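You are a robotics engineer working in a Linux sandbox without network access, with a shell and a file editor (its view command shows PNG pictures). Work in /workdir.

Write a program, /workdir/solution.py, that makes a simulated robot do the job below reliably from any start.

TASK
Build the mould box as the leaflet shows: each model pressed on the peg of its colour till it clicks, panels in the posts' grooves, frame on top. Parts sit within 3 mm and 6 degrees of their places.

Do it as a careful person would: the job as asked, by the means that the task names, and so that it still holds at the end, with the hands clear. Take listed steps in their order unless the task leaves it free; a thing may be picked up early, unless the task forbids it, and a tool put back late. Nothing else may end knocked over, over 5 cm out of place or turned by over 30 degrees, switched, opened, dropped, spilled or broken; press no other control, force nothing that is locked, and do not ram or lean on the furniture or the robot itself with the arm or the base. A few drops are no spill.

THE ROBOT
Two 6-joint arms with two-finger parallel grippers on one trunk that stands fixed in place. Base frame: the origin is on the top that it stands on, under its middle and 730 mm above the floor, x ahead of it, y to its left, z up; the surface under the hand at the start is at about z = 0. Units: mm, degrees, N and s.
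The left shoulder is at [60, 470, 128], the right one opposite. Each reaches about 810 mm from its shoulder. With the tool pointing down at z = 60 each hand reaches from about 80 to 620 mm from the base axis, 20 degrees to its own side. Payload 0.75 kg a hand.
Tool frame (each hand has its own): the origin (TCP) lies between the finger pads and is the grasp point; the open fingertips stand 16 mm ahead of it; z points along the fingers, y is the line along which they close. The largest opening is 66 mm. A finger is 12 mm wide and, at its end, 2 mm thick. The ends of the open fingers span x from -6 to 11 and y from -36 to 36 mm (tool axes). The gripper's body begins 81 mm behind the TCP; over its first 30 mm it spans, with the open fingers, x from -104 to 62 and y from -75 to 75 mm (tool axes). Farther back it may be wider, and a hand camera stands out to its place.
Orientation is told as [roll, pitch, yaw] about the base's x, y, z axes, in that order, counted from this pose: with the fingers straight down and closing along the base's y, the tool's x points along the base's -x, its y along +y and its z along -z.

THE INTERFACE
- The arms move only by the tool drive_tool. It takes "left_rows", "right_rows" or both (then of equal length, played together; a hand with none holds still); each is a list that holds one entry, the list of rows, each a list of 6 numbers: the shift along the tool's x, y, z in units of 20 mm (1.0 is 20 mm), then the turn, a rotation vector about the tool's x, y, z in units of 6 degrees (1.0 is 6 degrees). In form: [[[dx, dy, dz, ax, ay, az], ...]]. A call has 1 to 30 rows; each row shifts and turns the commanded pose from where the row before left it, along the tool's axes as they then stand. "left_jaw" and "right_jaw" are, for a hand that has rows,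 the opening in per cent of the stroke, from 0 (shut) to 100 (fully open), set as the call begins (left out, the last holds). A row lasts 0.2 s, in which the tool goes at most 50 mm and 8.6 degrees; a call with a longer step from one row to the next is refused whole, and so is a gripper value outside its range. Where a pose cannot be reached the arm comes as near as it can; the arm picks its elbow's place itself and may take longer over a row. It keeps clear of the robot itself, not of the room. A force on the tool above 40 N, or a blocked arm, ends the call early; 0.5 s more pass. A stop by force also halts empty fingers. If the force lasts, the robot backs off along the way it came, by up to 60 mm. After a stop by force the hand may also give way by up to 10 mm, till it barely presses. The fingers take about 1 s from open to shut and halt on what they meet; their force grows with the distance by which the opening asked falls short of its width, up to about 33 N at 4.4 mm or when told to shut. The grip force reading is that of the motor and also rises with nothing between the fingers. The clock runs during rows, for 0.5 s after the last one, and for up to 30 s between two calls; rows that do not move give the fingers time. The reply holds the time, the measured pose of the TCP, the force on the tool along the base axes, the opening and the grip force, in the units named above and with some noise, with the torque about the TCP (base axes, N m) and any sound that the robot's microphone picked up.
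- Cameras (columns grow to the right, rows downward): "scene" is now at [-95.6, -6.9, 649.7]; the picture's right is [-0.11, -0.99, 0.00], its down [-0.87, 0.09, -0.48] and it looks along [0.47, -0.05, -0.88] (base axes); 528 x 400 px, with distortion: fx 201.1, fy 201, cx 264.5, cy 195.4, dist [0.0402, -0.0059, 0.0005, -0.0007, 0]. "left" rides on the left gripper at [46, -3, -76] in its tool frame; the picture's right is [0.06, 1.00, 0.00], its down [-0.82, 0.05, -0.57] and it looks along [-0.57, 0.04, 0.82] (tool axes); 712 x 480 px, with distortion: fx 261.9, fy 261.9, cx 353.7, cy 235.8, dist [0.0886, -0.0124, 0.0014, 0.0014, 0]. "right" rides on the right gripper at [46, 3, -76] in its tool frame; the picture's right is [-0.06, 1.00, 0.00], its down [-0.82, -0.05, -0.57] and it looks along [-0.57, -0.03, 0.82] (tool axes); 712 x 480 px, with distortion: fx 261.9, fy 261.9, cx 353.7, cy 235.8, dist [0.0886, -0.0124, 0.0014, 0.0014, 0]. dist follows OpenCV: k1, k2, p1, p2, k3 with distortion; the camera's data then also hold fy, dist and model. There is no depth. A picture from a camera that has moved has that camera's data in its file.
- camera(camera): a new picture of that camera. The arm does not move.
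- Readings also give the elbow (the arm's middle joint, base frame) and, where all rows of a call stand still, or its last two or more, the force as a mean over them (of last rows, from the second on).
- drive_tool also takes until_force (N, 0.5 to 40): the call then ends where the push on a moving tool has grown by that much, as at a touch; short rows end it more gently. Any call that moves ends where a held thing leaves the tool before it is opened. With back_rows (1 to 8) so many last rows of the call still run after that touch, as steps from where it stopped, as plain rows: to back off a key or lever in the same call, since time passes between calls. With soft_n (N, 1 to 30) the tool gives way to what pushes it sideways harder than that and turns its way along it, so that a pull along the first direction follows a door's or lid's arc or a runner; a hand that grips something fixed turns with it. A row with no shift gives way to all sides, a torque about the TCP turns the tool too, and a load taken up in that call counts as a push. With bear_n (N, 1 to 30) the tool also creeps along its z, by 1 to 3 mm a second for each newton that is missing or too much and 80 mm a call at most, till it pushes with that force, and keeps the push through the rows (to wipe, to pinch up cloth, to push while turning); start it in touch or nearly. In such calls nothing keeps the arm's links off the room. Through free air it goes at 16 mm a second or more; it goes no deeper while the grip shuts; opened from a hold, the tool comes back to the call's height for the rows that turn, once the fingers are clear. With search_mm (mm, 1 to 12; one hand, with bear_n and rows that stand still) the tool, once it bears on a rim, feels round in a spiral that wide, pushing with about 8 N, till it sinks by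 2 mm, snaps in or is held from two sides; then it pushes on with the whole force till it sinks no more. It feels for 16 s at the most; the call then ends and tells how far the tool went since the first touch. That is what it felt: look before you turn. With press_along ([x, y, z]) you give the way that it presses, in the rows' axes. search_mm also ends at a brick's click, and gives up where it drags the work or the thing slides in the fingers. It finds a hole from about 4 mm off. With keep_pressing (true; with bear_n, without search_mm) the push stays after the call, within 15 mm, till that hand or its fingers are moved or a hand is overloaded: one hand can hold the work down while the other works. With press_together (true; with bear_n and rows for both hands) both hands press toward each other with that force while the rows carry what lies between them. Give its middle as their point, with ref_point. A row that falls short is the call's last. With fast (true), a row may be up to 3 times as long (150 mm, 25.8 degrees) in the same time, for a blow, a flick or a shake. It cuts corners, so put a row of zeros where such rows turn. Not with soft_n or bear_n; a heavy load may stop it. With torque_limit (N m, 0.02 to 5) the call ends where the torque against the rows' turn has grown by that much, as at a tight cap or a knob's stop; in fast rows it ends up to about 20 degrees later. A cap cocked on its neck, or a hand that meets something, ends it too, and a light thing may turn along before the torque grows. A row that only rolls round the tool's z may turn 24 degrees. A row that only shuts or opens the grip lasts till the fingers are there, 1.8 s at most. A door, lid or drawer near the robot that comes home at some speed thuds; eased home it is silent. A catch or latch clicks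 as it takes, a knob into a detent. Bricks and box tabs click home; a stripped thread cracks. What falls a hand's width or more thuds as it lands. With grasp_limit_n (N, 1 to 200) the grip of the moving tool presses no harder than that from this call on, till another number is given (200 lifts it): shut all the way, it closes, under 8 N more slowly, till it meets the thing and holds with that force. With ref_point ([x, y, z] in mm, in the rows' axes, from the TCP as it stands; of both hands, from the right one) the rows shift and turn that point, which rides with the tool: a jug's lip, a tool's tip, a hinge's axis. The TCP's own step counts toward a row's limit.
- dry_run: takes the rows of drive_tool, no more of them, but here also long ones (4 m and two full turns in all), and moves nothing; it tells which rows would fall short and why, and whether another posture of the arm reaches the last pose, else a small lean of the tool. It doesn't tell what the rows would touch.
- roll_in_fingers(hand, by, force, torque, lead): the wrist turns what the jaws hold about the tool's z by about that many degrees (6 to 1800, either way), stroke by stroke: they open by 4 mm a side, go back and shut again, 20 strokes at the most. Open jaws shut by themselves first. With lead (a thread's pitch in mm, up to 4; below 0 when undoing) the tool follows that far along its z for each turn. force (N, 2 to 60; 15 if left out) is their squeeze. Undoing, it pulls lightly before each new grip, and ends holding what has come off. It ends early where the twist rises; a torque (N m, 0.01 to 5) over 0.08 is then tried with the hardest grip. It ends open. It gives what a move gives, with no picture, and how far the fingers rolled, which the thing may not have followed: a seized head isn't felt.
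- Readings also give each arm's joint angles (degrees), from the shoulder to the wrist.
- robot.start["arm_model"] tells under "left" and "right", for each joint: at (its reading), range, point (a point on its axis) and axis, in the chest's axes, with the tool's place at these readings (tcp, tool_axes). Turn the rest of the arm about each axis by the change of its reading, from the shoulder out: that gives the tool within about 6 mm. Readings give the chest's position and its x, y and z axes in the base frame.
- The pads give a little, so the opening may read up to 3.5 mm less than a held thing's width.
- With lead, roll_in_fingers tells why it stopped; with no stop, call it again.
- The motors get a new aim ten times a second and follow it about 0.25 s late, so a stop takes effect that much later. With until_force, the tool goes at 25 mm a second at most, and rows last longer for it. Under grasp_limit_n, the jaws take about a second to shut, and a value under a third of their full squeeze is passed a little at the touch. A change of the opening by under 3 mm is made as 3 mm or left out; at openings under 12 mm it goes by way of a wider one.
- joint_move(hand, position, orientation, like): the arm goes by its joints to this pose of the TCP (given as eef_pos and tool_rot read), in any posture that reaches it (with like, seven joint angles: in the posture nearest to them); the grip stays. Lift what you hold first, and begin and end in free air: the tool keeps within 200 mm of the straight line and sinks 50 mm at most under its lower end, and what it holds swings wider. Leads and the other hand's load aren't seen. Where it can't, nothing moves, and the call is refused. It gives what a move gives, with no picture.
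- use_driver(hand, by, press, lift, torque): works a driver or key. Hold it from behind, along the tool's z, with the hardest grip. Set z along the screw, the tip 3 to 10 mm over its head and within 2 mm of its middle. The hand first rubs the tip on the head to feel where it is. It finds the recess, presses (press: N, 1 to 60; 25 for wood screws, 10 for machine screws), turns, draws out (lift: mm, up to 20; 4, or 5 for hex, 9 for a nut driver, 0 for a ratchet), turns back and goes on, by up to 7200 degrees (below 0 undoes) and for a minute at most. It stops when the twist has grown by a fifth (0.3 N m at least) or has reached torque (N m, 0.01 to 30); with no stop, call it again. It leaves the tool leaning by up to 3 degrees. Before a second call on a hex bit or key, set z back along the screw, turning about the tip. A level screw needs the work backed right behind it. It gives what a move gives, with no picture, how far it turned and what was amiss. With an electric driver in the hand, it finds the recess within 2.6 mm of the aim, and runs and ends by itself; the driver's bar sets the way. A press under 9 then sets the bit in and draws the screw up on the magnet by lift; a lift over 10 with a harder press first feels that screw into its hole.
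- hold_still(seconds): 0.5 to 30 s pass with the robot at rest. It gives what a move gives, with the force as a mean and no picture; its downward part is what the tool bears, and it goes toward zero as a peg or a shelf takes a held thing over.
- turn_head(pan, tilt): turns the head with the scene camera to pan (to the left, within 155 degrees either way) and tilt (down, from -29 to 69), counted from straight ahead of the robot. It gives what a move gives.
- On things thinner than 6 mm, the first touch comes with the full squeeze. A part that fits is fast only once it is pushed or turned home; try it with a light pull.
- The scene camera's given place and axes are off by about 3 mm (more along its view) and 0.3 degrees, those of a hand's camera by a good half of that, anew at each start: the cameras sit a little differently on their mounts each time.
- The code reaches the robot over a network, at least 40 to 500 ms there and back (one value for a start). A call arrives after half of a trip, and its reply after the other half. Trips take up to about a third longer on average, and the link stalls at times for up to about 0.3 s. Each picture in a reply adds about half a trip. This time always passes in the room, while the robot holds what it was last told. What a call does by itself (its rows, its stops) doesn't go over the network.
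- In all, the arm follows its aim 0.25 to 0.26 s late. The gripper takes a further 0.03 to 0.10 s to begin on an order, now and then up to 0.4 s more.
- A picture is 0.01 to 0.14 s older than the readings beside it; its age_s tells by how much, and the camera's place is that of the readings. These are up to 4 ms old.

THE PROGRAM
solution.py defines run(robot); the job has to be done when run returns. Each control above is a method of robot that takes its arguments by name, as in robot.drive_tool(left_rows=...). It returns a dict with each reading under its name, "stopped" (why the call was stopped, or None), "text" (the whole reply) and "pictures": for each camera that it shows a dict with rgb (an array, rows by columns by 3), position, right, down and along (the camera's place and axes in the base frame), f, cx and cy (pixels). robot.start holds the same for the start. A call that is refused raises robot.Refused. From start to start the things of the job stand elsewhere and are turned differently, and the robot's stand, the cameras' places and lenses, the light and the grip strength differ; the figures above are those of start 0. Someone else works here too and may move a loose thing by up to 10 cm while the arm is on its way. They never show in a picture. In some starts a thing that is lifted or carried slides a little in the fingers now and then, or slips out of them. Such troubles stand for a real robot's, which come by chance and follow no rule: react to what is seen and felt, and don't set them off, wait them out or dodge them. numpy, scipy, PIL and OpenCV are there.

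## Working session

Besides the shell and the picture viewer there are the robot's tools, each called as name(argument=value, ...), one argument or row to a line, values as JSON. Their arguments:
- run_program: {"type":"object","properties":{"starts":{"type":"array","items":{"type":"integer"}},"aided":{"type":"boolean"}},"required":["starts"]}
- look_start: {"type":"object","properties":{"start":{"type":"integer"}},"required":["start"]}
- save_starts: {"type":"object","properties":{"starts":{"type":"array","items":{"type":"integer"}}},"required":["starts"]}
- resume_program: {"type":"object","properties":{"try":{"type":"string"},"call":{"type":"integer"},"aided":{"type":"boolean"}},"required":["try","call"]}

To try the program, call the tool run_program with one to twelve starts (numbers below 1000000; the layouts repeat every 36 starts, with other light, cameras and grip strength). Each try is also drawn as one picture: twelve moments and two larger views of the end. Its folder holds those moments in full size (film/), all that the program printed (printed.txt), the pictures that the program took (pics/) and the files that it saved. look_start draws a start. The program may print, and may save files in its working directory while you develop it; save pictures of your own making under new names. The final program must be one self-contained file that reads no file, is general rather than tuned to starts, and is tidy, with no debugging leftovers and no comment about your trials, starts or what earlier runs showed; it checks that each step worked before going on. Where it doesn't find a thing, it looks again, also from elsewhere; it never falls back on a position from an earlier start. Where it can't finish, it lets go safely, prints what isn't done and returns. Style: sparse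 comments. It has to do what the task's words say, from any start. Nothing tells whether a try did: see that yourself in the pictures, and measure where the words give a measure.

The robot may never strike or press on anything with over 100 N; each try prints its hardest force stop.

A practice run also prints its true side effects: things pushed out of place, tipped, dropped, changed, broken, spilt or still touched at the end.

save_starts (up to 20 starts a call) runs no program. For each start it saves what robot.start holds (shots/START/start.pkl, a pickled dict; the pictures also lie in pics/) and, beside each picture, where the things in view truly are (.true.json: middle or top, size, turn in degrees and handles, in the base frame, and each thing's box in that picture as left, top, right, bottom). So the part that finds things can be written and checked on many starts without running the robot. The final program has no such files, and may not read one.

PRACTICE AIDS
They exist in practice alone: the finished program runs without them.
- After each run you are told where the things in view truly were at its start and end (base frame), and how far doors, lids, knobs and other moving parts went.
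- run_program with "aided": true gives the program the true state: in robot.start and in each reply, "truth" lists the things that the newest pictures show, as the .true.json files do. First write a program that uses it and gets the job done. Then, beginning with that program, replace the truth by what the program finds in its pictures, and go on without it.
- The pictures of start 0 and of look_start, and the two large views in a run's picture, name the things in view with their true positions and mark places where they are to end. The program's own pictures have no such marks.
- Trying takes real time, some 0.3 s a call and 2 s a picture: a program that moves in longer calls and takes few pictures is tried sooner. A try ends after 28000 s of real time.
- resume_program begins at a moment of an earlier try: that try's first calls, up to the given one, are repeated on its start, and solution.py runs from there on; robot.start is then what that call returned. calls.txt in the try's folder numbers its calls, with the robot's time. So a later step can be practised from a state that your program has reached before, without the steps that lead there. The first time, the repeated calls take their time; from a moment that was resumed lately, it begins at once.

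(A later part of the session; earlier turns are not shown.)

```bash
cd /workdir && cat src/a_math.py src/b_shape.py src/c_parts.py
```

```text
"""Builds the mould box: models on their pegs, posts, long panels, short panels, frame."""
import copy
import itertools

import cv2
import numpy as np
from scipy.optimize import least_squares
from scipy.spatial import ConvexHull
from scipy.spatial.transform import Rotation

norm = np.linalg.norm
inv = np.linalg.inv


# ---------------------------------------------------------------- poses (mm, degrees)

def turn(axis, angle):
    a = np.radians(np.asarray(angle, float))
    i, j = (axis + 1) % 3, (axis + 2) % 3
    T = np.zeros(a.shape + (4, 4))
    T[..., axis, axis] = T[..., 3, 3] = 1
    T[..., i, i] = T[..., j, j] = np.cos(a)
    T[..., j, i], T[..., i, j] = np.sin(a), -np.sin(a)
    return T


def rx(angle):
    return turn(0, angle)


def ry(angle):
    return turn(1, angle)


def rz(angle):
    return turn(2, angle)


def pose(R, p):
    T = np.eye(4)
    T[:3, :3], T[:3, 3] = R, p
    return T


def shift(x=0.0, y=0.0, z=0.0):
    return pose(np.eye(3), (x, y, z))


def twist(d):
    return pose(Rotation.from_rotvec(np.radians(d[3:])).as_matrix(), d[:3])


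def untwist(T):
    return np.r_[T[:3, 3], Rotation.from_matrix(T[:3, :3]).as_rotvec(degrees=True)]


def apply(T, points):
    offset = T[..., None, :3, 3] if T.ndim > 2 else T[:3, 3]
    return np.asarray(points, float) @ np.swapaxes(T[..., :3, :3], -1, -2) + offset


def nudge(T, d):
    """T shifted along, and turned about its own origin round, the world's axes."""
    return pose(twist(d)[:3, :3] @ T[:3, :3], T[:3, 3] + d[:3])


def change(A, B):
    """The nudge that takes A to B."""
    return np.r_[B[:3, 3] - A[:3, 3], untwist(B @ inv(A))[3:]]


def heading(v):
    return np.degrees(np.arctan2(v[1], v[0]))


def levelled(T, z):
    return shift(T[0, 3], T[1, 3], z) @ rz(heading(T[:3, 0]))


def angle_between(a, b):
    return np.degrees(np.arctan2(norm(np.cross(a, b)), np.dot(a, b)))


# ---------------------------------------------------------------- arm kinematics

DOWN = ry(180)
UPPER, FORE, HAND, CRANK = 305.85, 300.0, 199.7, 11.23
LIMITS = np.array([[-170, 170], [-100, 66], [26, 172], [-168, 168], [14, 120], [-168, 168]])


def links(sign, q):
    q = np.asarray(q, float)
    waist = shift(60, -470 * sign, 128) @ rz(sign * q[..., 0])
    shoulder = waist @ ry(q[..., 1])
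    elbow = shoulder @ shift(59.55, 0, 300) @ ry(q[..., 2])
    forearm = elbow @ shift(z=FORE) @ rz(sign * q[..., 3])
    wrist = forearm @ ry(q[..., 4])
    return waist, shoulder, elbow, forearm, wrist, wrist @ shift(z=HAND) @ rz(sign * q[..., 5])


def forward(sign, q):
    return links(sign, q)[-1]


def inverse(sign, T):
    d = T[..., :3, 3] - T[..., :3, 2] * HAND - [60, -470 * sign, 128]
    waist = np.degrees(np.arctan2(d[..., 1], d[..., 0]))
    bend = np.arccos(np.clip(((d * d).sum(-1) - UPPER ** 2 - FORE ** 2) / (2 * UPPER * FORE), -1, 1))
    lean = np.arctan2(np.hypot(d[..., 0], d[..., 1]), d[..., 2])
    lean = np.degrees(lean - np.arctan2(FORE * np.sin(bend), UPPER + FORE * np.cos(bend)))
    bend = np.degrees(bend)
    M = ry(-lean - bend) @ rz(-waist) @ T
    return np.stack([sign * waist, lean - CRANK, bend + CRANK,
                     sign * np.degrees(np.arctan2(M[..., 1, 2], M[..., 0, 2])),
                     np.degrees(np.arccos(np.clip(M[..., 2, 2], -1, 1))),
                     sign * np.degrees(np.arctan2(M[..., 2, 1], -M[..., 2, 0]))], -1)


def jacobian(sign, q, point):
    """The nudge that each joint's degree gives to a point riding on the tool."""
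    frames = links(sign, q)
    axes = np.array([T[:3, k] * (sign if k == 2 else 1) for T, k in zip(frames, (2, 1, 1, 2, 1, 2))])
    levers = point - np.array([T[:3, 3] for T in frames])
    return np.c_[np.radians(np.cross(axes, levers)), axes].T


def within_limits(q):
    return np.minimum(q - LIMITS[:, 0], LIMITS[:, 1] - q).min(-1)


# ---------------------------------------------------------------- shapes

def segment(a, b, spacing):
    """Points along a straight edge, each with the piece of edge that it stands for."""
    a, b = np.array(a, float), np.array(b, float)
    n = max(2, int(norm(b - a) / spacing))
    t = (np.arange(n) + 0.75) / (n + 0.5)
    return np.c_[a + (b - a) * t[:, None], np.tile((b - a) / n, (n, 1))]


def outline(corners, z, spacing):
    return np.vstack([segment((*a, z), (*b, z), spacing) for a, b in zip(corners, np.roll(corners, -1, 0))])


def prism(corners, z0, z1, spacing):
    uprights = [segment((*c, z0), (*c, z1), 1.5 * spacing) for c in corners]
    return np.vstack([outline(corners, z0, spacing), outline(corners, z1, spacing)] + uprights)


def rectangle(hx, hy, x=0.0, y=0.0):
    return np.array([(-hx, -hy), (hx, -hy), (hx, hy), (-hx, hy)], float) + (x, y)


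def circle(r, z, n, x=0.0, y=0.0):
    step = 2 * np.pi / n
    c, s = r * np.cos(np.arange(n) * step), r * np.sin(np.arange(n) * step)
    return np.c_[x + c, y + s, np.full(n, z), -s * step, c * step, np.zeros(n)]


def block(x0, x1, y0, y1, z0, z1):
    return np.array(list(itertools.product((x0, x1), (y0, y1), (z0, z1))), float)


class Lathe:
    """A round body on the z axis through (x, y), given as (radius, height) from the bottom up."""

    def __init__(self, profile, x=0.0, y=0.0):
        self.profile, self.centre = np.array(profile, float), np.array([x, y, 0.0])

    def hulls(self):
        rings = [circle(r, z, 12)[:, :3] + self.centre for r, z in self.profile]
        return [np.vstack([a, b]) for a, b in zip(rings, rings[1:]) if abs(a[0, 2] - b[0, 2]) > 0.3]

    def edges(self, eye):
        """Creases and contour as seen from eye."""
        eye = eye - self.centre
        p = np.vstack([[0, self.profile[0, 1]], self.profile, [0, self.profile[-1, 1]]])
        along = np.diff(p, axis=0)
        length = norm(along, axis=1)
        normal = along[:, ::-1] * [1, -1] / length[:, None]
        found = []
        for (r, z), below, above in zip(self.profile, normal, normal[1:]):
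            ring = circle(r, z, int(10 + 2.4 * r))
            facing = np.c_[ring[:, :2] @ eye[:2] / r - r, np.full(len(ring), eye[2] - z)]
            a, b = facing @ below > 0, facing @ above > 0
            found.append(ring[(a != b) | (a & b & (below @ above < 0.75))])
        for start, d, n, size in zip(p, along, normal, length):
            cosine = (start[0] * n[0] - n[1] * (eye[2] - start[1])) / (n[0] * np.hypot(*eye[:2]) + 1e-9)
            if abs(cosine) < 1 and size > 1.2:
                for a in np.arctan2(eye[1], eye[0]) + np.arccos(cosine) * np.array([1, -1]):
                    ends = [(r * np.cos(a), r * np.sin(a), z) for r, z in (start, start + d)]
                    found.append(segment(*ends, 1.5))
        return np.vstack(found) + np.r_[self.centre, 0, 0, 0]


def planes(points):
    return np.unique(ConvexHull(points).equations.round(4), axis=0)


class Shape:
    """Edges to look for, and convex pieces that hide what lies behind them."""

    def __init__(self, lines=np.zeros((0, 6)), hulls=(), lathes=(), grey=1.0):
        self.lines, self.lathes, self.grey = lines, lathes, grey
        self.hulls = list(hulls) + [h for lathe in lathes for h in lathe.hulls()]
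        faces = [planes(h) for h in self.hulls]
        self.first = np.cumsum([0] + [len(f) for f in faces])[:-1]
        self.faces = np.vstack(faces)
        self.corners = np.vstack(self.hulls)
        self.low, self.high = self.corners.min(0), self.corners.max(0)
        self.middle, self.radius = (self.low + self.high) / 2, norm(self.high - self.low) / 2

    def hides(self, eye, points, margin=-0.12):
        rays = points - eye
        hidden = norm(np.cross(rays, self.middle - eye), axis=1) < (self.radius + 2) * norm(rays, axis=1)
        at_eye = self.faces[:, :3] @ eye + self.faces[:, 3] - margin
        rate = rays[hidden] @ self.faces[:, :3].T
        t = -at_eye / np.where(abs(rate) < 1e-9, 1e-9, rate)
        enters = np.maximum.reduceat(np.where(rate <= -1e-9, t, 0), self.first, axis=1)
        leaves = np.minimum.reduceat(np.where(rate > -1e-9, t, 1), self.first, axis=1)
        hidden[hidden] = (np.maximum(enters, 0) < np.minimum(leaves, 1)).any(1)
        return hidden

    def edges(self, eye):
        found = np.vstack([self.lines] + [lathe.edges(eye) for lathe in self.lathes])
        return found[~self.hides(eye, found[:, :3])]


class Group:
    """Shapes that stand fixed to each other, seen as one."""

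    def __init__(self, members):
        self.members = [(shape, T, inv(T)) for shape, T in members]
        self.middle, self.radius, self.grey = members[0][0].middle, members[0][0].radius, members[0][0].grey

    def hides(self, eye, points, margin=-0.12):
        return np.any([shape.hides(apply(back, eye), apply(back, points), margin)
                       for shape, _, back in self.members], 0)

    def edges(self, eye):
        found = []
        for shape, T, back in self.members:
            own = shape.edges(apply(back, eye))
            found.append(np.c_[apply(T, own[:, :3]), own[:, 3:] @ T[:3, :3].T])
        found = np.vstack(found)
        return found[~self.hides(eye, found[:, :3])]


def box(x0, x1, y0, y1, z0, z1):
    """A piece of bulk to keep clear of: pose, half sizes, radius round its z."""
    return shift((x0 + x1) / 2, (y0 + y1) / 2, (z0 + z1) / 2), abs(np.array([x1 - x0, y1 - y0, z1 - z0])) / 2, 0


def drum(r, z0, z1, x=0.0, y=0.0):
    return shift(x, y, (z0 + z1) / 2), np.array([0, 0, (z1 - z0) / 2]), r


def corners_of(piece):
    T, (x, y, z), r = piece
    rim = (rectangle(x, y)[:, None] + circle(r, 0, 12 if r else 1)[:, :2]).reshape(-1, 2)
    return apply(T, [(*p, side * z) for p in rim for side in (1, -1)])


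def moved(T, bulk):
    return [(T @ at, half, r) for at, half, r in bulk]


# ---------------------------------------------------------------- the kit

BASE_TOP, SOCKET, PEG, PIN, WALL = 15.0, 10.0, 7.5, 9.0, 52.0
CORNERS = rectangle(70, 50)
PEGS = {"red": -38.0, "purple": 0.0, "yellow": 38.0}
PAD_MIDDLE, TIP = 2.5, 16.0


class Grip:
    """The tool's pose on a part: the pads pinch at point, with the fingertips overhang beyond it."""

    def __init__(self, point, turned, overhang, width, cost):
        self.T = shift(*point) @ turned @ DOWN @ shift(-PAD_MIDDLE, 0, overhang - TIP)
        self.width, self.cost = width, cost
        self.opening = min(width + 15, 66)


class Kind:
    """What is known of one sort of thing.

    rests: how it can lie on a level top; same: its symmetries; seats: its places on the base;
    entry: how far above a seat it begins to engage; patch: its colour, and that patch's radius and heights."""

    def __init__(self, name, patch, shape, bulk, rests=(np.eye(4),), same=(np.eye(4),), grips=(), seats=(), entry=0.0):
        self.name, self.patch, self.shape, self.bulk = name, patch, shape, bulk
        self.lever = max(0.5, np.radians(norm(shape.high[:2])))
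        self.same, self.grips, self.seats, self.entry = np.array(same), grips, seats, entry
        self.rests = []
        for R in rests:
            x, y, _ = apply(R, shape.middle)
            self.rests.append(shift(-x, -y, -apply(R, shape.corners)[:, 2].min()) @ R)


def base_kind():
    hole = 11.5
    lines = [prism(rectangle(95, 75), -BASE_TOP, 0, 4)]
    lines += [prism(rectangle(hole, hole, *corner), -SOCKET + 0.3, 0, 2) for corner in CORNERS]
    lines += [circle(12, 0.4, 32, x) for x in PEGS.values()]
    hulls = [block(hole - 70, 70 - hole, -75, 75, -BASE_TOP, 0), block(-95, 95, hole - 50, 50 - hole, -BASE_TOP, 0)]
    for k in (1, -1):
        hulls += [block(-95, 95, k * 75, k * (50 + hole), -BASE_TOP, 0), block(k * 95, k * (70 + hole), -75, 75, -BASE_TOP, 0)]
    bulk = [box(-95, 95, -75, 75, -BASE_TOP, 0)] + [drum(3, 0, PEG, x) for x in PEGS.values()]
    return Kind("base", ("purple", 12, [BASE_TOP]), Shape(np.vstack(lines), hulls), bulk)


def model_kind(name, colour, profile, tilt, pinch, bulk):
    width = 2 * np.interp(pinch, *np.array(profile).T[::-1])
    costs = {0: 0.3, 20: 0.2, 38: 0, 45: 0, 52: 0.1, 60: 0.5, 75: 0.3, 90: 0, 110: 0.5, 135: 1}
    grips = [Grip((0, 0, pinch), ry(side * lean), 7, width, cost)
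             for lean, cost in costs.items() for side in ((1, -1) if lean else (1,))]
    return Kind(name, (colour, 13, [13]), Shape(lathes=[Lathe(profile)], grey=0.4), bulk, (ry(tilt), np.eye(4), rx(180)),
                rz(np.arange(0, 360, 15)), grips, [shift(PEGS[colour])], PEG)


def post_kind():
    h, w, d, top = 11, 3.2, 6.1, WALL + SOCKET
    section = np.array([(-h, -h), (h, -h), (h, -w), (d, -w), (d, w), (h, w), (h, h), (w, h), (w, d), (-w, d), (-w, h), (-h, h)])
    hulls = [block(-h, d, -h, d, 0, top), block(0, h, -h, -w, 0, top), block(-h, -w, 0, h, 0, top), block(w, h, w, h, 0, top)]
    pin = Lathe([(4.5, top), (4.5, top + PIN - 1.2), (3.3, top + PIN)])
    costs = {0: 0, -15: 0.2, -30: 0.6, -42: 1.2, -50: 2, 15: 0.6, 30: 1.8, 45: 2.6, 90: 1, -90: 1}
    grips = [Grip((0, 0, 51), rz(yaw) @ ry(lean), 9, 22, cost) for yaw in (0, 90, 180, 270) for lean, cost in costs.items()]
    return Kind("post", ("dark", 12, [12, 35, 58]), Shape(prism(section, 0, top, 2), hulls, [pin]),
                [box(-h, h, -h, h, 0, top), drum(4.5, top, top + PIN)],
                [np.eye(4)] + [ry(90) @ rz(a) for a in (0, 90, 180, 270)], grips=grips,
                seats=[shift(*corner, -SOCKET) @ rz(90 * i) for i, corner in enumerate(CORNERS)], entry=SOCKET)


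def panel_kind(name, half, seats):
    extent = (-half, half, -2.5, 2.5, 0, WALL)
    flip = shift(z=WALL) @ ry(180)
    costs = {0: 0, -15: 0.2, -30: 0.6, -42: 1.4, 15: 0.3, 30: 0.9, 42: 1.8}
    grips = [Grip((x, 0, WALL - 11), ry(lean), 9, 5, cost + abs(x) / 25)
             for x in (0, -18, 18) for lean, cost in costs.items()]
    return Kind(name, ("blue", 40, [25]), Shape(prism(rectangle(half, 2.5), 0, WALL, 3), [block(*extent)], grey=0.5), [box(*extent)],
                (np.eye(4), rx(90)), (np.eye(4), rz(180), flip, flip @ rz(180)), grips, seats, WALL)


def frame_kind():
    top = 10.7
    pieces = [(12, 12, *corner) for corner in CORNERS]
    bars = [(58, 7, 0, 50), (58, 7, 0, -50), (7, 38, 70, 0), (7, 38, -70, 0)]
    lines = [prism(rectangle(*piece), 0, top, 3) for piece in pieces] + [circle(5.2, top, 16, *corner) for corner in CORNERS]
    lines += [outline(rectangle(*bar), z, 4) for bar in bars for z in (0.2, top - 0.2)]
    extents = [(x - hx, x + hx, y - hy, y + hy, 0, top) for hx, hy, x, y in pieces + bars]
    flip = shift(z=top) @ ry(180)
    grips = [Grip(point, rz(yaw + back) @ ry(lean), 3.2 - abs(lean) / 25, 14, cost + abs(lean) / 25)
             for point, yaw, cost in (((0, 50, 5), 0, 0), ((70, 0, 5), 90, 0.6))
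             for back in (0, 180) for lean in (0, -15, 15, -28, 28)]
    return Kind("frame", ("orange", 90, [9]), Shape(np.vstack(lines), [block(*e) for e in extents], grey=0.5), [box(*e) for e in extents],
                same=(np.eye(4), rz(180), flip, flip @ rz(180)), grips=grips, seats=[shift(z=WALL)], entry=PIN)


def leaflet_kind():
    cells = [segment((0, y, 14), (0, y, 276), 10) for y in (-101, 1, 102)] + [segment((0, -200, 146), (0, 200, 146), 10)]
    squares = [outline(rectangle(*r), 0, 6)[:, [2, 1, 0, 5, 4, 3]] for r in ((149, 209, 155, 0), (36, 44, 70, -150))]
    lines = np.vstack(cells + squares)
    lean = ry(26.5)
    shape = Shape(np.c_[apply(lean, lines[:, :3]), apply(lean, lines[:, 3:])], [apply(lean, block(0.3, 3, -211, 211, 0, 305))])
    return Kind("leaflet", None, shape, moved(lean, [box(-4, 110, -216, 216, 0, 310)]))


BASE, POST, FRAME, LEAFLET = base_kind(), post_kind(), frame_kind(), leaflet_kind()
MODELS = [
    model_kind("cask", "purple", [(8, 0), (8, 9), (10, 9), (11.8, 16), (12.1, 22), (11.8, 28), (10, 35)],
               79, 22, [drum(12.1, 0, 35)]),
    model_kind("buoy", "red", [(8, 0), (8, 9), (12.2, 12), (12.8, 15.5), (12.2, 19), (7, 22), (3.5, 33), (4.4, 34), (3, 39)],
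               90, 15.5, [drum(12.8, 0, 21), drum(6.5, 21, 39)]),
    model_kind("capstan", "yellow", [(8, 0), (8, 9), (12, 9), (12, 13), (8, 15), (6.1, 22), (7, 28), (11.3, 30), (11.4, 34), (6, 36)],
               93, 12, [drum(12, 0, 36)]),
]
LONG = panel_kind("long panel", 63.5, [shift(0, y) for y in (-50, 50)])
SHORT = panel_kind("short panel", 43.5, [shift(x) @ rz(90) for x in (-70, 70)])
RACK = Kind("slotted block", ("blue", 70, [35]), Shape(prism(rectangle(36, 72), 0, 22, 4), [block(-36, 36, -72, 72, 0, 22)], grey=0.5),
            [box(-36, 36, -72, 72, 0, 22)])
SLOTS = [(kind, shift(0, y, 8)) for kind, y in ((SHORT, -54), (SHORT, -18), (LONG, 18), (LONG, 54))]


# ---------------------------------------------------------------- the robot's own bulk

# a finger from its tip back: z, x from and to, y of the inner and the outer face
FINGER = np.array([(16, -1.5, 6.5, 0, 1.5), (-30, -19, 20, 3.5, 20), (-45, -25, 29, 4.5, 24),
                   (-55, -29, 32, 5.3, 25), (-64, -29, 30, 6, 25), (-75, -29, 22, 6, 25)])
BODY = np.array([(x, y, -85, 19) for x in (-21, 0, 19) for y in np.linspace(-66, 66, 7)]
                + [(0, y, -103, 34) for y in (-52, -18, 18, 52)]
                + [(48, 0, -79, 19), (-87, 0, -119, 42), (-50, 0, -120, 27), (0, 0, -135, 46), (0, 0, -170, 48)])


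def finger_shape(opening):
    one = np.array([(x, y + opening / 2, z) for z, *sizes in FINGER for x in sizes[:2] for y in sizes[2:]])
    return Shape(hulls=[one, one * [1, -1, 1]])


def finger_balls(opening):
    balls = []
    for z in (14.5, 11, 6, 0, -7, -15, -24, -34, -45, -57):
        x0, x1, y0, y1 = (np.interp(-z, -FINGER[:, 0], column) for column in FINGER.T[1:])
        r = (y1 - y0) / 2
        balls += [(x, side * (opening / 2 + y0 + r), z, r) for x in np.linspace(x0 + r, x1 - r, 3) for side in (1, -1)]
    return np.array(balls)


def arm_balls(sign, q):
    """Centres and radii of balls round the upper arm (the first five), forearm and wrist."""
    _, shoulder, elbow, _, wrist, _ = links(sign, q)
    centres = [apply(shoulder, [(0, 0, 20), (0, 0, 110), (0, 0, 180), (0, 0, 250), (25, 0, 300)]),
               apply(elbow, [(0, 0, z) for z in (0, 60, 120, 180, 240)]), apply(wrist, [(0, 0, 0)])]
    return np.concatenate(centres, -2), np.array([60, 36, 36, 36, 50, 52, 42, 36, 42, 46, 52.0])


PLINTHS = [piece for y in (-470, 470) for piece in (drum(108, 0, 22, 60, y), drum(72, 0, 150, 60, y), box(-130, 20, y - 58, y + 58, 0, 75))]
MAST = [drum(50, 0, 70)] + moved(shift(z=50) @ ry(-9), [box(-30, 30, -30, 30, 0, 700)])
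SURROUNDINGS = [box(-300, 900, -900, -580, 0, 900), box(552, 900, -600, -270, 0, 135), box(585, 900, -600, 900, 0, 60),
                box(190, 600, 462, 900, 0, 70), box(470, 900, 520, 1000, 0, 270)]
```

```bash
cd /workdir && cat src/f_arm.py
```

```text
# ---------------------------------------------------------------- the arms

PLAY = np.array([0.14, 0.9, 0.36, 0.12, 0.2, 0.16])  # degrees that a joint trails its command
SCATTER = np.array([0.04, 0.07, 0.05, 0.05, 0.06, 0.06])  # how far it ends from where it is sent
SAG = np.array([[0, 0, 0], [-2.0, -2.0, -2.0], [0, 0, 0], [0, 0, 0], [0, 0, 0], [0, 0, 0]])  # per metre that upper arm, forearm and hand reach out
STIFFNESS = np.array([43, 290, 230, 78, 37, 10])  # N m per radian
ROW = np.array([20, 20, 20, 6, 6, 6])


class Dropped(Trouble):
    """The part is no longer between the fingers."""


def eased(count):
    t = np.linspace(0, 1, count + 1)[1:]
    return 0.35 * t + 0.65 * t * t * (3 - 2 * t)


class Arm:
    """One arm. Its joints read with offsets and trail their commands; q and T are its true posture and tool pose."""

    def __init__(self, robot, side):
        self.robot, self.side, self.sign = robot, side, 1 if side == "right" else -1
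        self.offsets, self.bias, self.play = np.zeros(6), np.zeros(6), PLAY.copy()
        self.doubt = np.array([np.diag([0.02 + 0.05 * p * p, 0.03 * p * p]) for p in PLAY])
        self.held, self.opening, self.parked, self.calibrated = None, 66, False, False
        self.take(robot.start)
        facing = (inv(self.T) @ camera_pose(robot.start["pictures"][side]))[:3, :3]
        self.mount = self.nominal_mount = pose(facing, (46.5, 2.8 * self.sign, -76))
        self.command = inverse(self.sign, self.told)
        self.take(robot.joint_move(hand=side, position=robot.start[side + "_eef_pos"], orientation=robot.start[side + "_tool_rot"]))

    @property
    def q(self):
        return self.reading + self.offsets

    @property
    def T(self):
        return forward(self.sign, self.q)

    def take(self, reply):
        """Merges the told pose and the told joint angles into one reading."""
        R = Rotation.from_euler("xyz", reply[self.side + "_tool_rot"], degrees=True).as_matrix()
        self.told = pose(R, reply[self.side + "_eef_pos"]) @ DOWN
        q = np.delete(reply[self.side + "_joint angles"], 2)
        J, weight = jacobian(self.sign, q, self.told[:3, 3]), np.repeat([0.15, 0.2], 3)
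        miss = change(forward(self.sign, q), self.told)
        self.reading = q + np.linalg.solve(J.T @ (J * weight[:, None]) + np.eye(6), J.T @ (weight * miss))
        self.force = np.array(reply.get(self.side + "_mean force", reply[self.side + "_force"]))
        self.width, self.clicked = reply[self.side + "_grip_width"], "click" in reply.get("text", "").lower()

    def drive(self, commands, opening=None):
        rows, at = [], forward(self.sign, self.command)
        for command in commands:
            step = untwist(inv(at) @ forward(self.sign, command))
            count = int(max(norm(step[:3]) / 48, norm(step[3:]) / 8.4)) + 1
            for between in np.linspace(self.command, command, count + 1)[1:]:
                rows.append((untwist(inv(at) @ forward(self.sign, between)) / ROW).round(7).tolist())
                at = forward(self.sign, between)
            self.command = command
        self.opening = self.opening if opening is None else opening
        jaw = {} if opening is None else {self.side + "_jaw": float(opening / 0.66)}
        for first in range(0, len(rows), 30):
            reply = self.robot.drive_tool(**{self.side + "_rows": [rows[first:first + 30]]}, **jaw)
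            self.take(reply)
            jaw = {}
            trace(self, reply, len(rows))  # DBG
            if reply["stopped"]:
                self.command = inverse(self.sign, self.told)
            if self.held and self.width < 0.4 * self.held.gripped:
                raise Dropped(f"the {self.held.kind.name} slipped out of the fingers")
            if reply["stopped"]:
                raise Trouble(f"the {self.side} arm was stopped: {reply['stopped']}")

    def holding(self, q):
        """The command that keeps a posture, in the middle of each joint's play."""
        _, shoulder, elbow, _, wrist, tool = links(1, q * [0, 1, 1, 1, 1, 0])
        reach = np.diff([T[0, 3] for T in (shoulder, elbow, wrist, tool)]) / 1000
        return q - self.offsets + self.bias + SAG @ reach

    def send(self, postures, opening=None, free=True, bend=0.0):
        """Passes through the postures with each joint led by its play, and takes the lead back at the end.

        The robot solves for its joints anew only on a step of some length, which a jog within the shoulder's play gives it."""
        commands, way, steps = [], np.zeros(6), np.diff([self.q, *postures], axis=0)
        for posture, step in zip(postures, steps):
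            way = np.where(abs(step) > 2e-3, np.sign(step), way)
            commands.append(self.holding(posture) + way * self.play + bend)
        last = commands.pop()
        jog = np.eye(6)[1] * (way[1] or 1) * 2.4 / norm(jacobian(self.sign, posture, forward(self.sign, posture)[:3, 3])[:3, 1])
        self.drive(commands + [last - jog, last, last, last - way * self.play], opening)
        lags(self, last - self.reading, way, steps, free, posture)  # DBG
        if free:
            self.learn(posture - self.q, way, steps)

    def learn(self, short, way, steps):
        """Corrects each joint's sag and play by how far it fell short."""
        gone = abs(steps.sum(0))
        for j in np.flatnonzero(way):
            doubt = self.doubt[j] + np.diag([1, 0.25]) * (0.05 + PLAY[j]) ** 2 * (0.002 + min(norm(gone), 60) / 1500)
            H = np.array([1, way[j]])
            gain = doubt @ H / (H @ doubt @ H + 0.04 ** 2 + (0.06 * steps[-1, j]) ** 2)
            self.doubt[j] = doubt - np.outer(gain, H @ doubt)
            self.bias[j], self.play[j] = np.array([self.bias[j], self.play[j]]) + gain * np.clip(short[j], -0.6, 0.6)
        self.play = np.clip(self.play, 0.3 * PLAY, 2 * PLAY)

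    def jaws(self, opening):
        self.drive([self.command], opening)

    def follow(self, legs, opening=None):
        """Goes along each leg (postures), slowing at the corners."""
        postures = []
        for leg in legs:
            leg = np.vstack([np.linspace(a, b, 12, endpoint=False) for a, b in zip(leg, leg[1:])] + [leg[-1]])
            T = forward(self.sign, leg)
            turns = Rotation.from_matrix(T[1:, :3, :3] @ T[:-1, :3, :3].transpose(0, 2, 1)).magnitude()
            effort = np.maximum(norm(np.diff(T[:, :3, 3], axis=0), axis=1) / 30, np.degrees(turns) / 6.2)
            effort = np.r_[0, np.cumsum(np.maximum(effort, abs(np.diff(leg, axis=0)).max(1) / 7))]
            if effort[-1] > 0.05:
                postures += list(np.array([np.interp(eased(int(effort[-1]) + 2) * effort[-1], effort, joint) for joint in leg.T]).T)
        self.send(postures or [self.q], opening)

    def glide(self, goal, point, weight, pace=7, **how):
        """Takes a point of the tool straight to where the goal has it, sparing joints whose help isn't worth their play.

        weight: what a millimetre along, and a degree round, each of the world's axes counts for."""
        at, q, weight = shift(*point), self.q, np.array(weight)
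        start = self.T @ at
        whole = change(start, goal @ at)

        def solve(J, miss, used):
            A = J * weight[:, None] * used
            return np.linalg.solve(A.T @ A + 1e-3 * np.eye(6), A.T @ (weight * miss))

        def cost(used):
            step, risk = solve(J, whole, used), SCATTER * norm(J * weight[:, None], axis=0) * used
            return norm(weight * (whole - J @ step)) ** 2 + risk @ risk + 0.02 * step @ step

        J, choices = jacobian(self.sign, q, start[:3, 3]), np.array(list(itertools.product((1, 0), repeat=6)))
        used = min(choices if norm(weight * whole) < 25 else choices[:1], key=cost)
        postures = []
        for t in eased(int(max(norm(whole[:3]) / pace, norm(whole[3:]) / 3)) + 1):
            for _ in range(2):
                T = forward(self.sign, q) @ at
                q = q + solve(jacobian(self.sign, q, T[:3, 3]), change(T, nudge(start, whole * t)), used)
            postures.append(q)
        if within_limits(q) < -6:
            raise Trouble(f"out of the {self.side} arm's reach")
        self.send(postures, **how)

    def miss(self, goal, point, weight):
        return norm(change(self.T @ shift(*point), goal @ shift(*point)) * weight)

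    def settle(self, goal, point, weight, tolerance):
        for _ in range(4):
            if self.miss(goal, point, weight) < tolerance:
                break
            self.glide(goal, point, weight)

    def bear(self, goal, point, force):
        """Aims at the goal and bends the joints' springs by as much as a downward force at the point takes."""
        J = jacobian(self.sign, self.q, apply(self.T, point))
        bend = np.degrees(-force * np.degrees(J[2]) / 1000 / STIFFNESS)
        self.send([inverse(self.sign, goal)], free=False, bend=bend)


def calibration(arm, sightings, marks):
    """Joint offsets, the camera's seat and the marks' places that best explain what the hand's camera saw."""

    def unpack(x):
        places = {mark: nudge(T, np.r_[d[:3], 0, 0, d[3]]) for (mark, T), d in zip(marks.items(), x[12:].reshape(-1, 4))}
        return x[:6], arm.nominal_mount @ twist(x[6:12]), places

    def misses(x):
        offsets, mount, places = unpack(x)
        return np.concatenate([weight @ change(forward(arm.sign, reading + offsets) @ mount @ seen, places[mark])
                               for mark, reading, seen, weight in sightings] + [x / spread])

    spread = np.r_[2, 2, 2, 3, 3, 4, 1.5, 1.5, 2.2, 0.3, 0.3, 0.3, np.tile([4, 4, 0.4, 1.5], len(marks))]
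    solved = least_squares(misses, np.zeros(len(spread)), x_scale=spread, loss="soft_l1", f_scale=2, max_nfev=40)
    return *unpack(solved.x), norm(solved.fun[:6 * len(sightings)].reshape(-1, 6), axis=1)
```

```bash
cd /workdir && cat src/d_view.py src/e_plan.py
```

```text
# ---------------------------------------------------------------- pictures

OPPONENT = np.array([[0.577, 0.577, 0.577], [0.707, -0.707, 0], [0.408, 0.408, -0.816]], np.float32)
# middle hue, its spread, least saturation
HUES = {"red": (2, 10, 0.4), "orange": (19, 7, 0.52), "yellow": (49, 9, 0.38), "blue": (203, 20, 0.28), "purple": (265, 25, 0.22)}


def camera_pose(picture):
    R = np.c_[picture["right"], picture["down"], picture["along"]]
    return pose(Rotation.from_matrix(R).as_matrix(), picture["position"])


def white_of(picture):
    pixels = cv2.blur(picture["rgb"].astype(np.float32), (5, 5)).reshape(-1, 3)[::7]
    pale = pixels[pixels.min(1) >= 0.75 * pixels.max(1)]
    low, high = np.percentile(pale.sum(1), [70, 92])
    return pale[(pale.sum(1) >= low) & (pale.sum(1) <= high)].mean(0)


def sample(image, pixels):
    return cv2.remap(image, pixels.astype(np.float32), None, cv2.INTER_LINEAR, borderMode=cv2.BORDER_REPLICATE)


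class View:
    """One picture, its camera's pose T, and the things known to stand in the way: (owner, shape, pose)."""

    def __init__(self, picture, T, white):
        self.T, self.blockers = T, []
        self.f = np.array([picture["f"], picture["fy"]])
        self.c = np.array([picture["cx"], picture["cy"]])
        self.dist = np.array(picture["dist"], float)
        self.load((picture["rgb"] * 160.0 / white).astype(np.float32))

    def load(self, rgb):
        self.rgb = cv2.GaussianBlur(rgb, (0, 0), 0.7)
        self.image = self.rgb @ OPPONENT.T
        self.size = np.array(rgb.shape[1::-1])
        self.grain = 1.0 + 1.6 * np.median(norm(np.diff(self.image, axis=1), axis=2))
        self.ridges = {}

    def coarse(self):
        small = copy.copy(self)
        small.f, small.c = self.f / 4, (self.c - 1.5) / 4
        small.load(cv2.resize(self.rgb, None, fx=0.25, fy=0.25, interpolation=cv2.INTER_AREA))
        return small

    def counted_from(self, frame):
        other, back = copy.copy(self), inv(frame)
        other.T, other.blockers = back @ self.T, [(owner, shape, back @ T) for owner, shape, T in self.blockers]
        return other

    def project(self, points):
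        p = (points - self.T[:3, 3]) @ self.T[:3, :3]
        depth = np.maximum(p[..., 2], 1e-3)
        x, y = p[..., 0] / depth, p[..., 1] / depth
        r = np.minimum(x * x + y * y, 4)
        k1, k2, p1, p2, k3 = self.dist
        return np.stack([x * k + 2 * p1 * x * y + p2 * (r + 2 * x * x),
                         y * k + p1 * (r + 2 * y * y) + 2 * p2 * x * y], -1) * self.f + self.c

    def scale(self, point):
        """Millimetres per pixel."""
        return max((point - self.T[:3, 3]) @ self.T[:3, 2], 20.0) / self.f[0]

    def sees(self, points, but=()):
        uv = self.project(points)
        seen = ((uv > 3) & (uv < self.size - 4)).all(1)
        for owner, shape, T in self.blockers:
            if seen.any() and owner not in but:
                back = inv(T)
                seen[seen] = ~shape.hides(apply(back, self.T[:3, 3]), apply(back, points[seen]), 0.6)
        return seen

    def likeness(self, colour):
        hue, saturation, value = cv2.split(cv2.cvtColor(self.rgb / 160, cv2.COLOR_RGB2HSV))
        if colour == "dark":
            return np.clip((0.62 - value) / 0.16, 0, 1) * np.clip((0.34 - saturation) / 0.1, 0, 1)
        middle, spread, least = HUES[colour]
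        near = np.clip(1.7 - abs((hue - middle + 180) % 360 - 180) / spread, 0, 1)
        return near * np.clip((saturation - least) / 0.15 + 0.5, 0, 1) * (value > 0.12)

    def tint(self, colour, points):
        return sample(self.likeness(colour), self.project(points)[None])[0]

    def cover(self, hulls, balls=()):
        """The part of the picture that these convex pieces and balls take up."""
        mask = np.zeros(self.rgb.shape[:2], np.uint8)
        for hull in hulls:
            uv = self.project(hull[(hull - self.T[:3, 3]) @ self.T[:3, 2] > 8])
            if len(uv) > 2:
                cv2.fillConvexPoly(mask, cv2.convexHull(np.clip(uv, -5000, 5000).round().astype(np.int32)), 1)
        for *centre, r in balls:
            uv = np.clip(self.project(np.array(centre)), -5000, 5000)
            cv2.circle(mask, (int(uv[0]), int(uv[1])), int(1.1 * r / self.scale(np.array(centre))), 1, -1)
        return cv2.dilate(mask, np.ones((3, 3), np.uint8), iterations=int(self.f[0] / 120)) > 0

    def spots(self, colour, radius, heights, area, covered):
        """Places (x, y) in the area where a patch of that colour and about that radius stands out, best first."""
        cell, rim = 3, 30
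        x, y = np.meshgrid(np.arange(area[0] - rim, area[1] + rim, cell), np.arange(area[2] - rim, area[3] + rim, cell))
        like = np.pad((self.likeness(colour) * ~covered)[1:-1, 1:-1], 1)
        top = np.mean([sample(like, self.project(np.stack([x, y, np.full(x.shape, z)], -1))) for z in heights], 0)
        score = cv2.GaussianBlur(top, (0, 0), 0.6 * radius / cell) - cv2.GaussianBlur(top, (0, 0), 1.7 * radius / cell)
        width = 2 * int(1.5 * radius / cell) + 1
        peaks = (score >= cv2.dilate(score, np.ones((width, width), np.uint8))) & (score > 0.015)
        peaks &= (x >= area[0]) & (x <= area[1]) & (y >= area[2]) & (y <= area[3])
        return sorted(zip(score[peaks], np.c_[x[peaks], y[peaks]]), key=lambda entry: -entry[0])

    def edges(self, shape, T, but=()):
        """The shape's visible edge points (own frame), with their pixels, normals and lengths in the picture."""
        found = shape.edges(apply(inv(T), self.T[:3, 3]))
        found = found[self.sees(apply(T, found[:, :3]), but)]
        uv = self.project(apply(T, found[:, :3]))
        along = self.project(apply(T, found[:, :3] + 0.1 * found[:, 3:])) - uv
        length = norm(along, axis=1) + 1e-9
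        return found[:, :3], uv, along[:, ::-1] * [1, -1] / length[:, None], np.minimum(10 * length, 12)

    def nearest_edges(self, uv, normal, reach, grey):
        """Distance along each normal to the likeliest edge, and its strength over the grain."""
        t = np.arange(-reach - 1, reach + 1.01, 0.5)
        across = uv[:, None] + normal[:, None] * t[:, None]
        side = (normal[:, ::-1] * [1, -1])[:, None]
        profile = sum(sample(self.image, across + k * side) for k in (-1, 0, 1)) * np.array([grey, 1, 1]) / 3
        slope, t = norm(profile[:, 2:] - profile[:, :-2], axis=2), t[1:-1]
        peak = (slope[:, 1:-1] >= slope[:, :-2]) & (slope[:, 1:-1] > slope[:, 2:])
        capped = np.minimum(slope[:, 1:-1], 4 * self.grain) + 0.15 * slope[:, 1:-1]
        i = np.argmax(capped * peak * np.exp(-0.5 * (t[1:-1] / (0.7 * reach)) ** 2), 1) + 1
        row = np.arange(len(i))
        a, b, c = slope[row, i - 1], slope[row, i], slope[row, i + 1]
        fine = np.clip(0.25 * (c - a) / np.maximum(2 * b - a - c, 1e-6), -0.25, 0.25)
        return t[i] + fine, b * peak[row, i - 1] / self.grain

    def ridge(self, grey):
        """Edge strength for eight directions, for trying many poses at once."""
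        if grey not in self.ridges:
            image = self.image * np.array([grey, 1, 1], np.float32)
            gx, gy = (cv2.Sobel(image, -1, i, 1 - i) / 8 for i in (1, 0))
            xx, xy, yy = (gx * gx).sum(2), (gx * gy).sum(2), (gy * gy).sum(2)
            maps = []
            for a in np.arange(8) * np.pi / 8:
                aligned = (xx - yy) * np.cos(2 * a) + 2 * xy * np.sin(2 * a)
                maps.append(cv2.GaussianBlur(aligned / (xx + yy + 2 * self.grain ** 2), (0, 0), 0.7))
            self.ridges[grey] = np.array(maps, np.float32)
        return self.ridges[grey]

    def support(self, shape, uv, normal):
        way = np.round(np.arctan2(normal[:, 1], normal[:, 0]) * 8 / np.pi).astype(int) % 8
        at = np.clip(np.round(uv).astype(int), 0, self.size - 1)
        return self.ridge(shape.grey)[way, at[..., 1], at[..., 0]]


class Fit:
    """A pose, the share of the expected edges that the pictures show there, and their length in pixels."""

    def __init__(self, T, share=0.0, length=0.0, spread=None):
        self.T, self.share, self.length, self.spread = T, share, length, spread
        self.evidence = (share - 0.3) * length


def best_of(fits):
    return max(fits, key=lambda found: found.evidence if found.length else -np.inf, default=Fit(np.eye(4)))


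def fit(views, shape, T, slack, but=(), prior=None, reaches=(4, 2.5, 1.5, 1.5)):
    """Lays the shape's edges on the pictures'. slack: the spread of the pose about prior, per world axis."""
    prior, weight = T if prior is None else prior, 1 / np.array(slack, float) ** 2
    for reach in reaches:
        terms = []
        for view in views:
            points, uv, normal, length = view.edges(shape, T, but)
            if len(points):
                miss, strength = view.nearest_edges(uv, normal, reach, shape.grey)
                world = apply(T, points)
                moves = [np.tile(e, (len(world), 1)) for e in np.eye(3)]
                moves += [np.cross(np.radians(e), world - T[:3, 3]) for e in np.eye(3)]
                J = [((view.project(world + 0.01 * m) - uv) * normal).sum(1) * 100 for m in moves]
                terms.append(np.c_[np.array(J).T, miss, strength, length])
        if sum(map(len, terms)) < 8:
            return Fit(T)
        terms = np.vstack(terms)
        J, (miss, strength, length) = terms[:, :6], terms[:, 6:].T
        trust = np.clip((strength - 0.7) / 2.5, 0, 1) * length / (4 + length.sum() / 400)
        d, back = np.zeros(6), change(T, prior)
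        for width in reach * np.array([0.7, 0.45, 0.3, 0.25, 0.25]):
            w = trust / (1 + ((miss - J @ d) / width) ** 2)
            spread = inv(J.T @ (J * w[:, None]) + np.diag(weight))
            d = spread @ (J.T @ (w * miss) + weight * back)
        T = nudge(T, d)
        met = np.clip(strength - 0.6, 0, 1) * np.exp(-((miss - J @ d) / 0.9) ** 2)
    return Fit(T, met @ length / length.sum(), length.sum(), spread)


def search(view, shape, poses, span, but=(), axes=(0, 1)):
    """Slides each of the poses along the two axes by up to span; returns the best place of each, best first."""
    step = 1.4 * view.scale(poses[0][:3, 3])
    steps = np.arange(-int(span / step), int(span / step) + 1) * step
    grid = np.array(list(itertools.product(steps, steps))) @ np.eye(3)[list(axes)]
    ranked = []
    for T in poses:
        points, uv, normal, length = view.edges(shape, T, but)
        if len(points) >= 12:
            skip = int(2 * len(points) / min(length.sum(), 400)) + 1
            pixels = view.project(apply(T, points[::skip]) + grid[:, None])
            score = view.support(shape, pixels, normal[::skip]) @ length[::skip] * skip
            ranked.append((score.max(), shift(*grid[score.argmax()]) @ T))
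    return [T for _, T in sorted(ranked, key=lambda entry: -entry[0])]


def track(view, shape, poses, span, slack, but=(), axes=(0, 1)):
    """The best fit near any of the poses; a thing that is large in the picture is first sought in a coarse copy."""
    large = shape.radius > 90 * view.scale(apply(poses[0], shape.middle))
    first, fits = view.coarse() if large else view, []
    for prior in search(first, shape, poses, span, but, axes)[:3]:
        T = fit([first], shape, prior, slack, but).T if large else prior
        fits.append(fit([view], shape, T, slack, but, prior))
    return best_of(fits)


# ---------------------------------------------------------------- planning

RELAY = 4.0  # the cost of setting a part down on the way
BACKED = shift(z=-32)  # where the hand stands for its last look before a grip


class Trouble(Exception):
    """A step didn't come out as it should."""


class Bulk:
    def __init__(self, pieces):
        T = np.array([piece[0] for piece in pieces])
        self.axes, self.centre = T[:, :3, :3], T[:, :3, 3]
        self.half, self.round = np.array([piece[1] for piece in pieces]), np.array([piece[2] for piece in pieces])
        self.extent = np.einsum("kij,kj->ki", abs(self.axes), self.half + self.round[:, None] * [1, 1, 0])

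    def gap(self, centres, radii):
        """The least distance from each set of balls, as far as it is under 40 mm."""
        low, high = centres.min((0, 1)) - radii.max() - 40, centres.max((0, 1)) + radii.max() + 40
        k = ((self.centre + self.extent > low) & (self.centre - self.extent < high)).all(1)
        if not k.any():
            return np.full(len(centres), 40.0)
        out = abs((centres.reshape(-1, 3) - self.centre[k, None]) @ self.axes[k]) - self.half[k, None]
        side = np.hypot(np.maximum(out[..., 0], 0), np.maximum(out[..., 1], 0)) - self.round[k, None]
        side += np.minimum(out[..., :2].max(-1), 0)
        d = np.hypot(np.maximum(side, 0), np.maximum(out[..., 2], 0)) + np.minimum(np.maximum(side, out[..., 2]), 0)
        return np.minimum((d.min(0).reshape(centres.shape[:2]) - radii).min(1), 40)


def line(sign, A, B):
    """Joint angles along the straight way from A to B."""
    d = change(A, B)
    n = int(max(norm(d[:3]) / 8, norm(d[3:]) / 3)) + 1
    return inverse(sign, np.array([nudge(A, d * t) for t in np.linspace(0, 1, n + 1)]))


def lifted(T, heights):
    raised = np.repeat(T[None], len(heights), 0)
    raised[:, 2, 3] += heights
    return raised


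class Space:
    """The room that one arm has among the given bulk."""

    def __init__(self, sign, bulk):
        self.sign = sign
        self.round_hand, self.round_arm = Bulk(bulk + PLINTHS), Bulk(bulk)
        self.fingers = {}

    def room(self, q, opening, load=None):
        """Per posture, the gap to the nearest thing and the gap to the table."""
        if opening not in self.fingers:
            self.fingers[opening] = np.vstack([finger_balls(opening), BODY])
        balls = self.fingers[opening] if load is None else np.vstack([self.fingers[opening], load])
        T = forward(self.sign, q)
        hand, (arm, radii) = apply(T, balls[:, :3]), arm_balls(self.sign, q)
        own = norm(apply(T, BODY[::2, :3])[:, :, None] - arm[:, None, :5], axis=-1) - radii[:5] - BODY[::2, 3:]
        gap = np.min([self.round_hand.gap(hand, balls[:, 3]), self.round_arm.gap(arm[:, 1:], radii[1:]), own.min((1, 2))], 0)
        return gap, (hand[..., 2] - balls[:, 3]).min(1)

    def rate(self, T, opening, lift, need=1.0):
        """Per tool pose, the cost of working there and leaving it; infinite where that can't be done."""
        ways = [shift(z=height) @ T for height in np.linspace(0, lift, 4)] + [T @ BACKED]
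        q = inverse(self.sign, np.stack(ways, 1))
        spare, cost = within_limits(q).min(1), np.full(len(T), np.inf)
        good = (spare > 0) & (T[:, 2, 2] < -0.45) & (abs(T[:, 2, 1]) < 0.3)
        if good.any():
            gap, height = (value.reshape(-1, 5).min(1) for value in self.room(q[good].reshape(-1, 6), opening))
            lean, roll = np.degrees(np.arccos(np.minimum(-T[good, 2, 2], 1))), np.degrees(np.arcsin(T[good, 2, 1]))
            sums = (lean / 50) ** 2 + (roll / 12) ** 2 + 3 * np.maximum(0, 1 - (gap - need) / 12) ** 2
            cost[good] = np.where((gap > need) & (height > 0.3), sums + np.maximum(0, 1 - spare[good] / 12) ** 2, np.inf)
        return cost

    def above(self, T, opening, load):
        """The pose straight over T from which to travel."""
        heights = np.linspace(0, np.clip(185 - T[2, 3], 0, 150), 12)
        column = lifted(T, heights)
        q = inverse(self.sign, column)
        gap = self.room(q, opening)[0]
        good = (within_limits(q) > -2) & (gap >= min(gap[0], 10) - 3)
        good[0] = True
        return column[len(good) - 1 if good.all() else good.argmin() - 1]

    def route(self, a, b, opening, load):
        """Postures to pass, from a to b, that keep the arm and its load clear."""
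        at_ends = np.minimum(*self.room(np.array([a, b]), opening, load)) - 2
        ends = forward(self.sign, np.array([a, b]))[:, :3, 3]

        def free(p, q, margin):
            path = np.linspace(p, q, int((abs(q - p) * [1, 1, 1, 0.4, 0.4, 0.3]).max() / 2) + 3)
            away = norm(forward(self.sign, path)[:, None, :3, 3] - ends, axis=-1)
            return (np.minimum(*self.room(path, opening, load)) >= np.minimum(margin, (at_ends + away / 5).min(1))).all()

        random = np.random.default_rng(0)
        for margin in (24, 14):
            if free(a, b, margin):
                return [a, b]
            for spread in np.linspace(0.25, 1.5, 120):
                shares = [0.5] if random.random() < 0.5 else [0.1, 0.9]
                step = spread * ([0, -14, 0, 0, 0, 0] + random.normal(size=(len(shares), 6)) * [6, 12, 16, 15, 15, 40])
                stops = [a, *np.clip(a + np.outer(shares, b - a) + step, *LIMITS.T), b]
                if all(free(p, q, margin) for p, q in zip(stops, stops[1:])):
                    return stops
        raise Trouble("no free way for the arm")

    def viewpoints(self, target, distance, leans=(0, 20, 35), need=15):
        """Tool poses that show the target above the fingers, with their costs and postures."""
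        poses = np.array([shift(*target) @ rz(way) @ ry(lean) @ rz(yaw - way) @ DOWN @ shift(-8, 0, -distance)
                          for lean in leans for way in range(0, 360 if lean else 1, 45) for yaw in range(0, 360, 30)])
        q = inverse(self.sign, poses)
        keep = within_limits(q) > 4
        if keep.any():
            keep[keep] = np.minimum(*self.room(q[keep], 66)) > need
        return poses[keep], q[keep]


class Carry:
    """One move of a part by one arm: the grip (in the part's own frame) and where the part goes."""

    def __init__(self, cost, sign, grip, hold, goal, seat=None):
        self.cost, self.sign, self.grip, self.hold, self.goal, self.seat = cost, sign, grip, hold, goal, seat


class Planner:
    """Finds how to bring a part to one of its seats, by way of a free place on the table if need be.

    Its tables tell, per arm and grip, the cost of having the part somewhere and the tool's pose there."""

    def __init__(self, kind, spaces):
        self.kind, self.spaces = kind, spaces
        self.holds = kind.same[None] @ np.array([grip.T for grip in kind.grips])[:, None]
        self.own_cost = np.array([grip.cost for grip in kind.grips]) / 2

    def table(self, T, lift, wanted=True):
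        tools = T @ self.holds
        costs = np.full((2, *tools.shape[:2]), np.inf)
        for space, cost, rows in zip(self.spaces, costs, np.broadcast_to(wanted, costs.shape[:2])):
            for opening in {grip.opening for grip in self.kind.grips}:
                some = rows & [grip.opening == opening for grip in self.kind.grips]
                cost[some] = space.rate(tools[some].reshape(-1, 4, 4), opening, lift).reshape(-1, tools.shape[1])
        return costs.min(2) + self.own_cost, tools[np.arange(len(tools)), costs.argmin(2)]

    def holding(self, sign, T, tool):
        """The table for a part at T that this arm's tool already holds."""
        tools, costs = T @ self.holds, np.full((2, len(self.holds)), np.inf)
        apart = norm((tools - tool)[..., :3, :] * [40, 40, 40, 0.3], axis=(2, 3))
        costs[[space.sign for space in self.spaces].index(sign), apart.min(1).argmin()] = 0
        return costs, np.array([tools[np.arange(len(tools)), apart.argmin(1)]] * 2)

    def plan(self, T, source, seats, spots):
        """source: the table for taking hold; seats: the free ones by number; spots: places on the table with penalties."""
        def carry(table, extra, seat=None):
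            costs = source[0] + table[0] + extra
            at = np.unravel_index(costs.argmin(), costs.shape)
            hold = inv(T) @ source[1][at]
            return Carry(costs[at], self.spaces[at[0]].sign, self.kind.grips[at[1]], hold, table[1][at] @ inv(hold), seat)

        ends = {number: self.table(seat, self.kind.entry + 22) for number, seat in seats.items()}
        best = min((carry(table, 0, number) for number, table in ends.items()), key=lambda found: found.cost)
        start, end = source[0], np.min([costs for costs, _ in ends.values()], 0)
        wanted, idle = (start < start.min() + 2.5) | (end < end.min() + 2.5), 0
        for penalty, spot in spots:
            if not RELAY + penalty + start.min() + end.min() < best.cost - 0.3 or idle > 40 and best.cost < 2.5 * RELAY:
                break
            there = self.table(spot, 40, wanted)
            found = carry(there, RELAY + penalty + min((there[0] + end).min(), end.min() + 2 * RELAY))
            best, idle = (found, 0) if found.cost < best.cost - 0.1 else (best, idle + 1)
        return best
```

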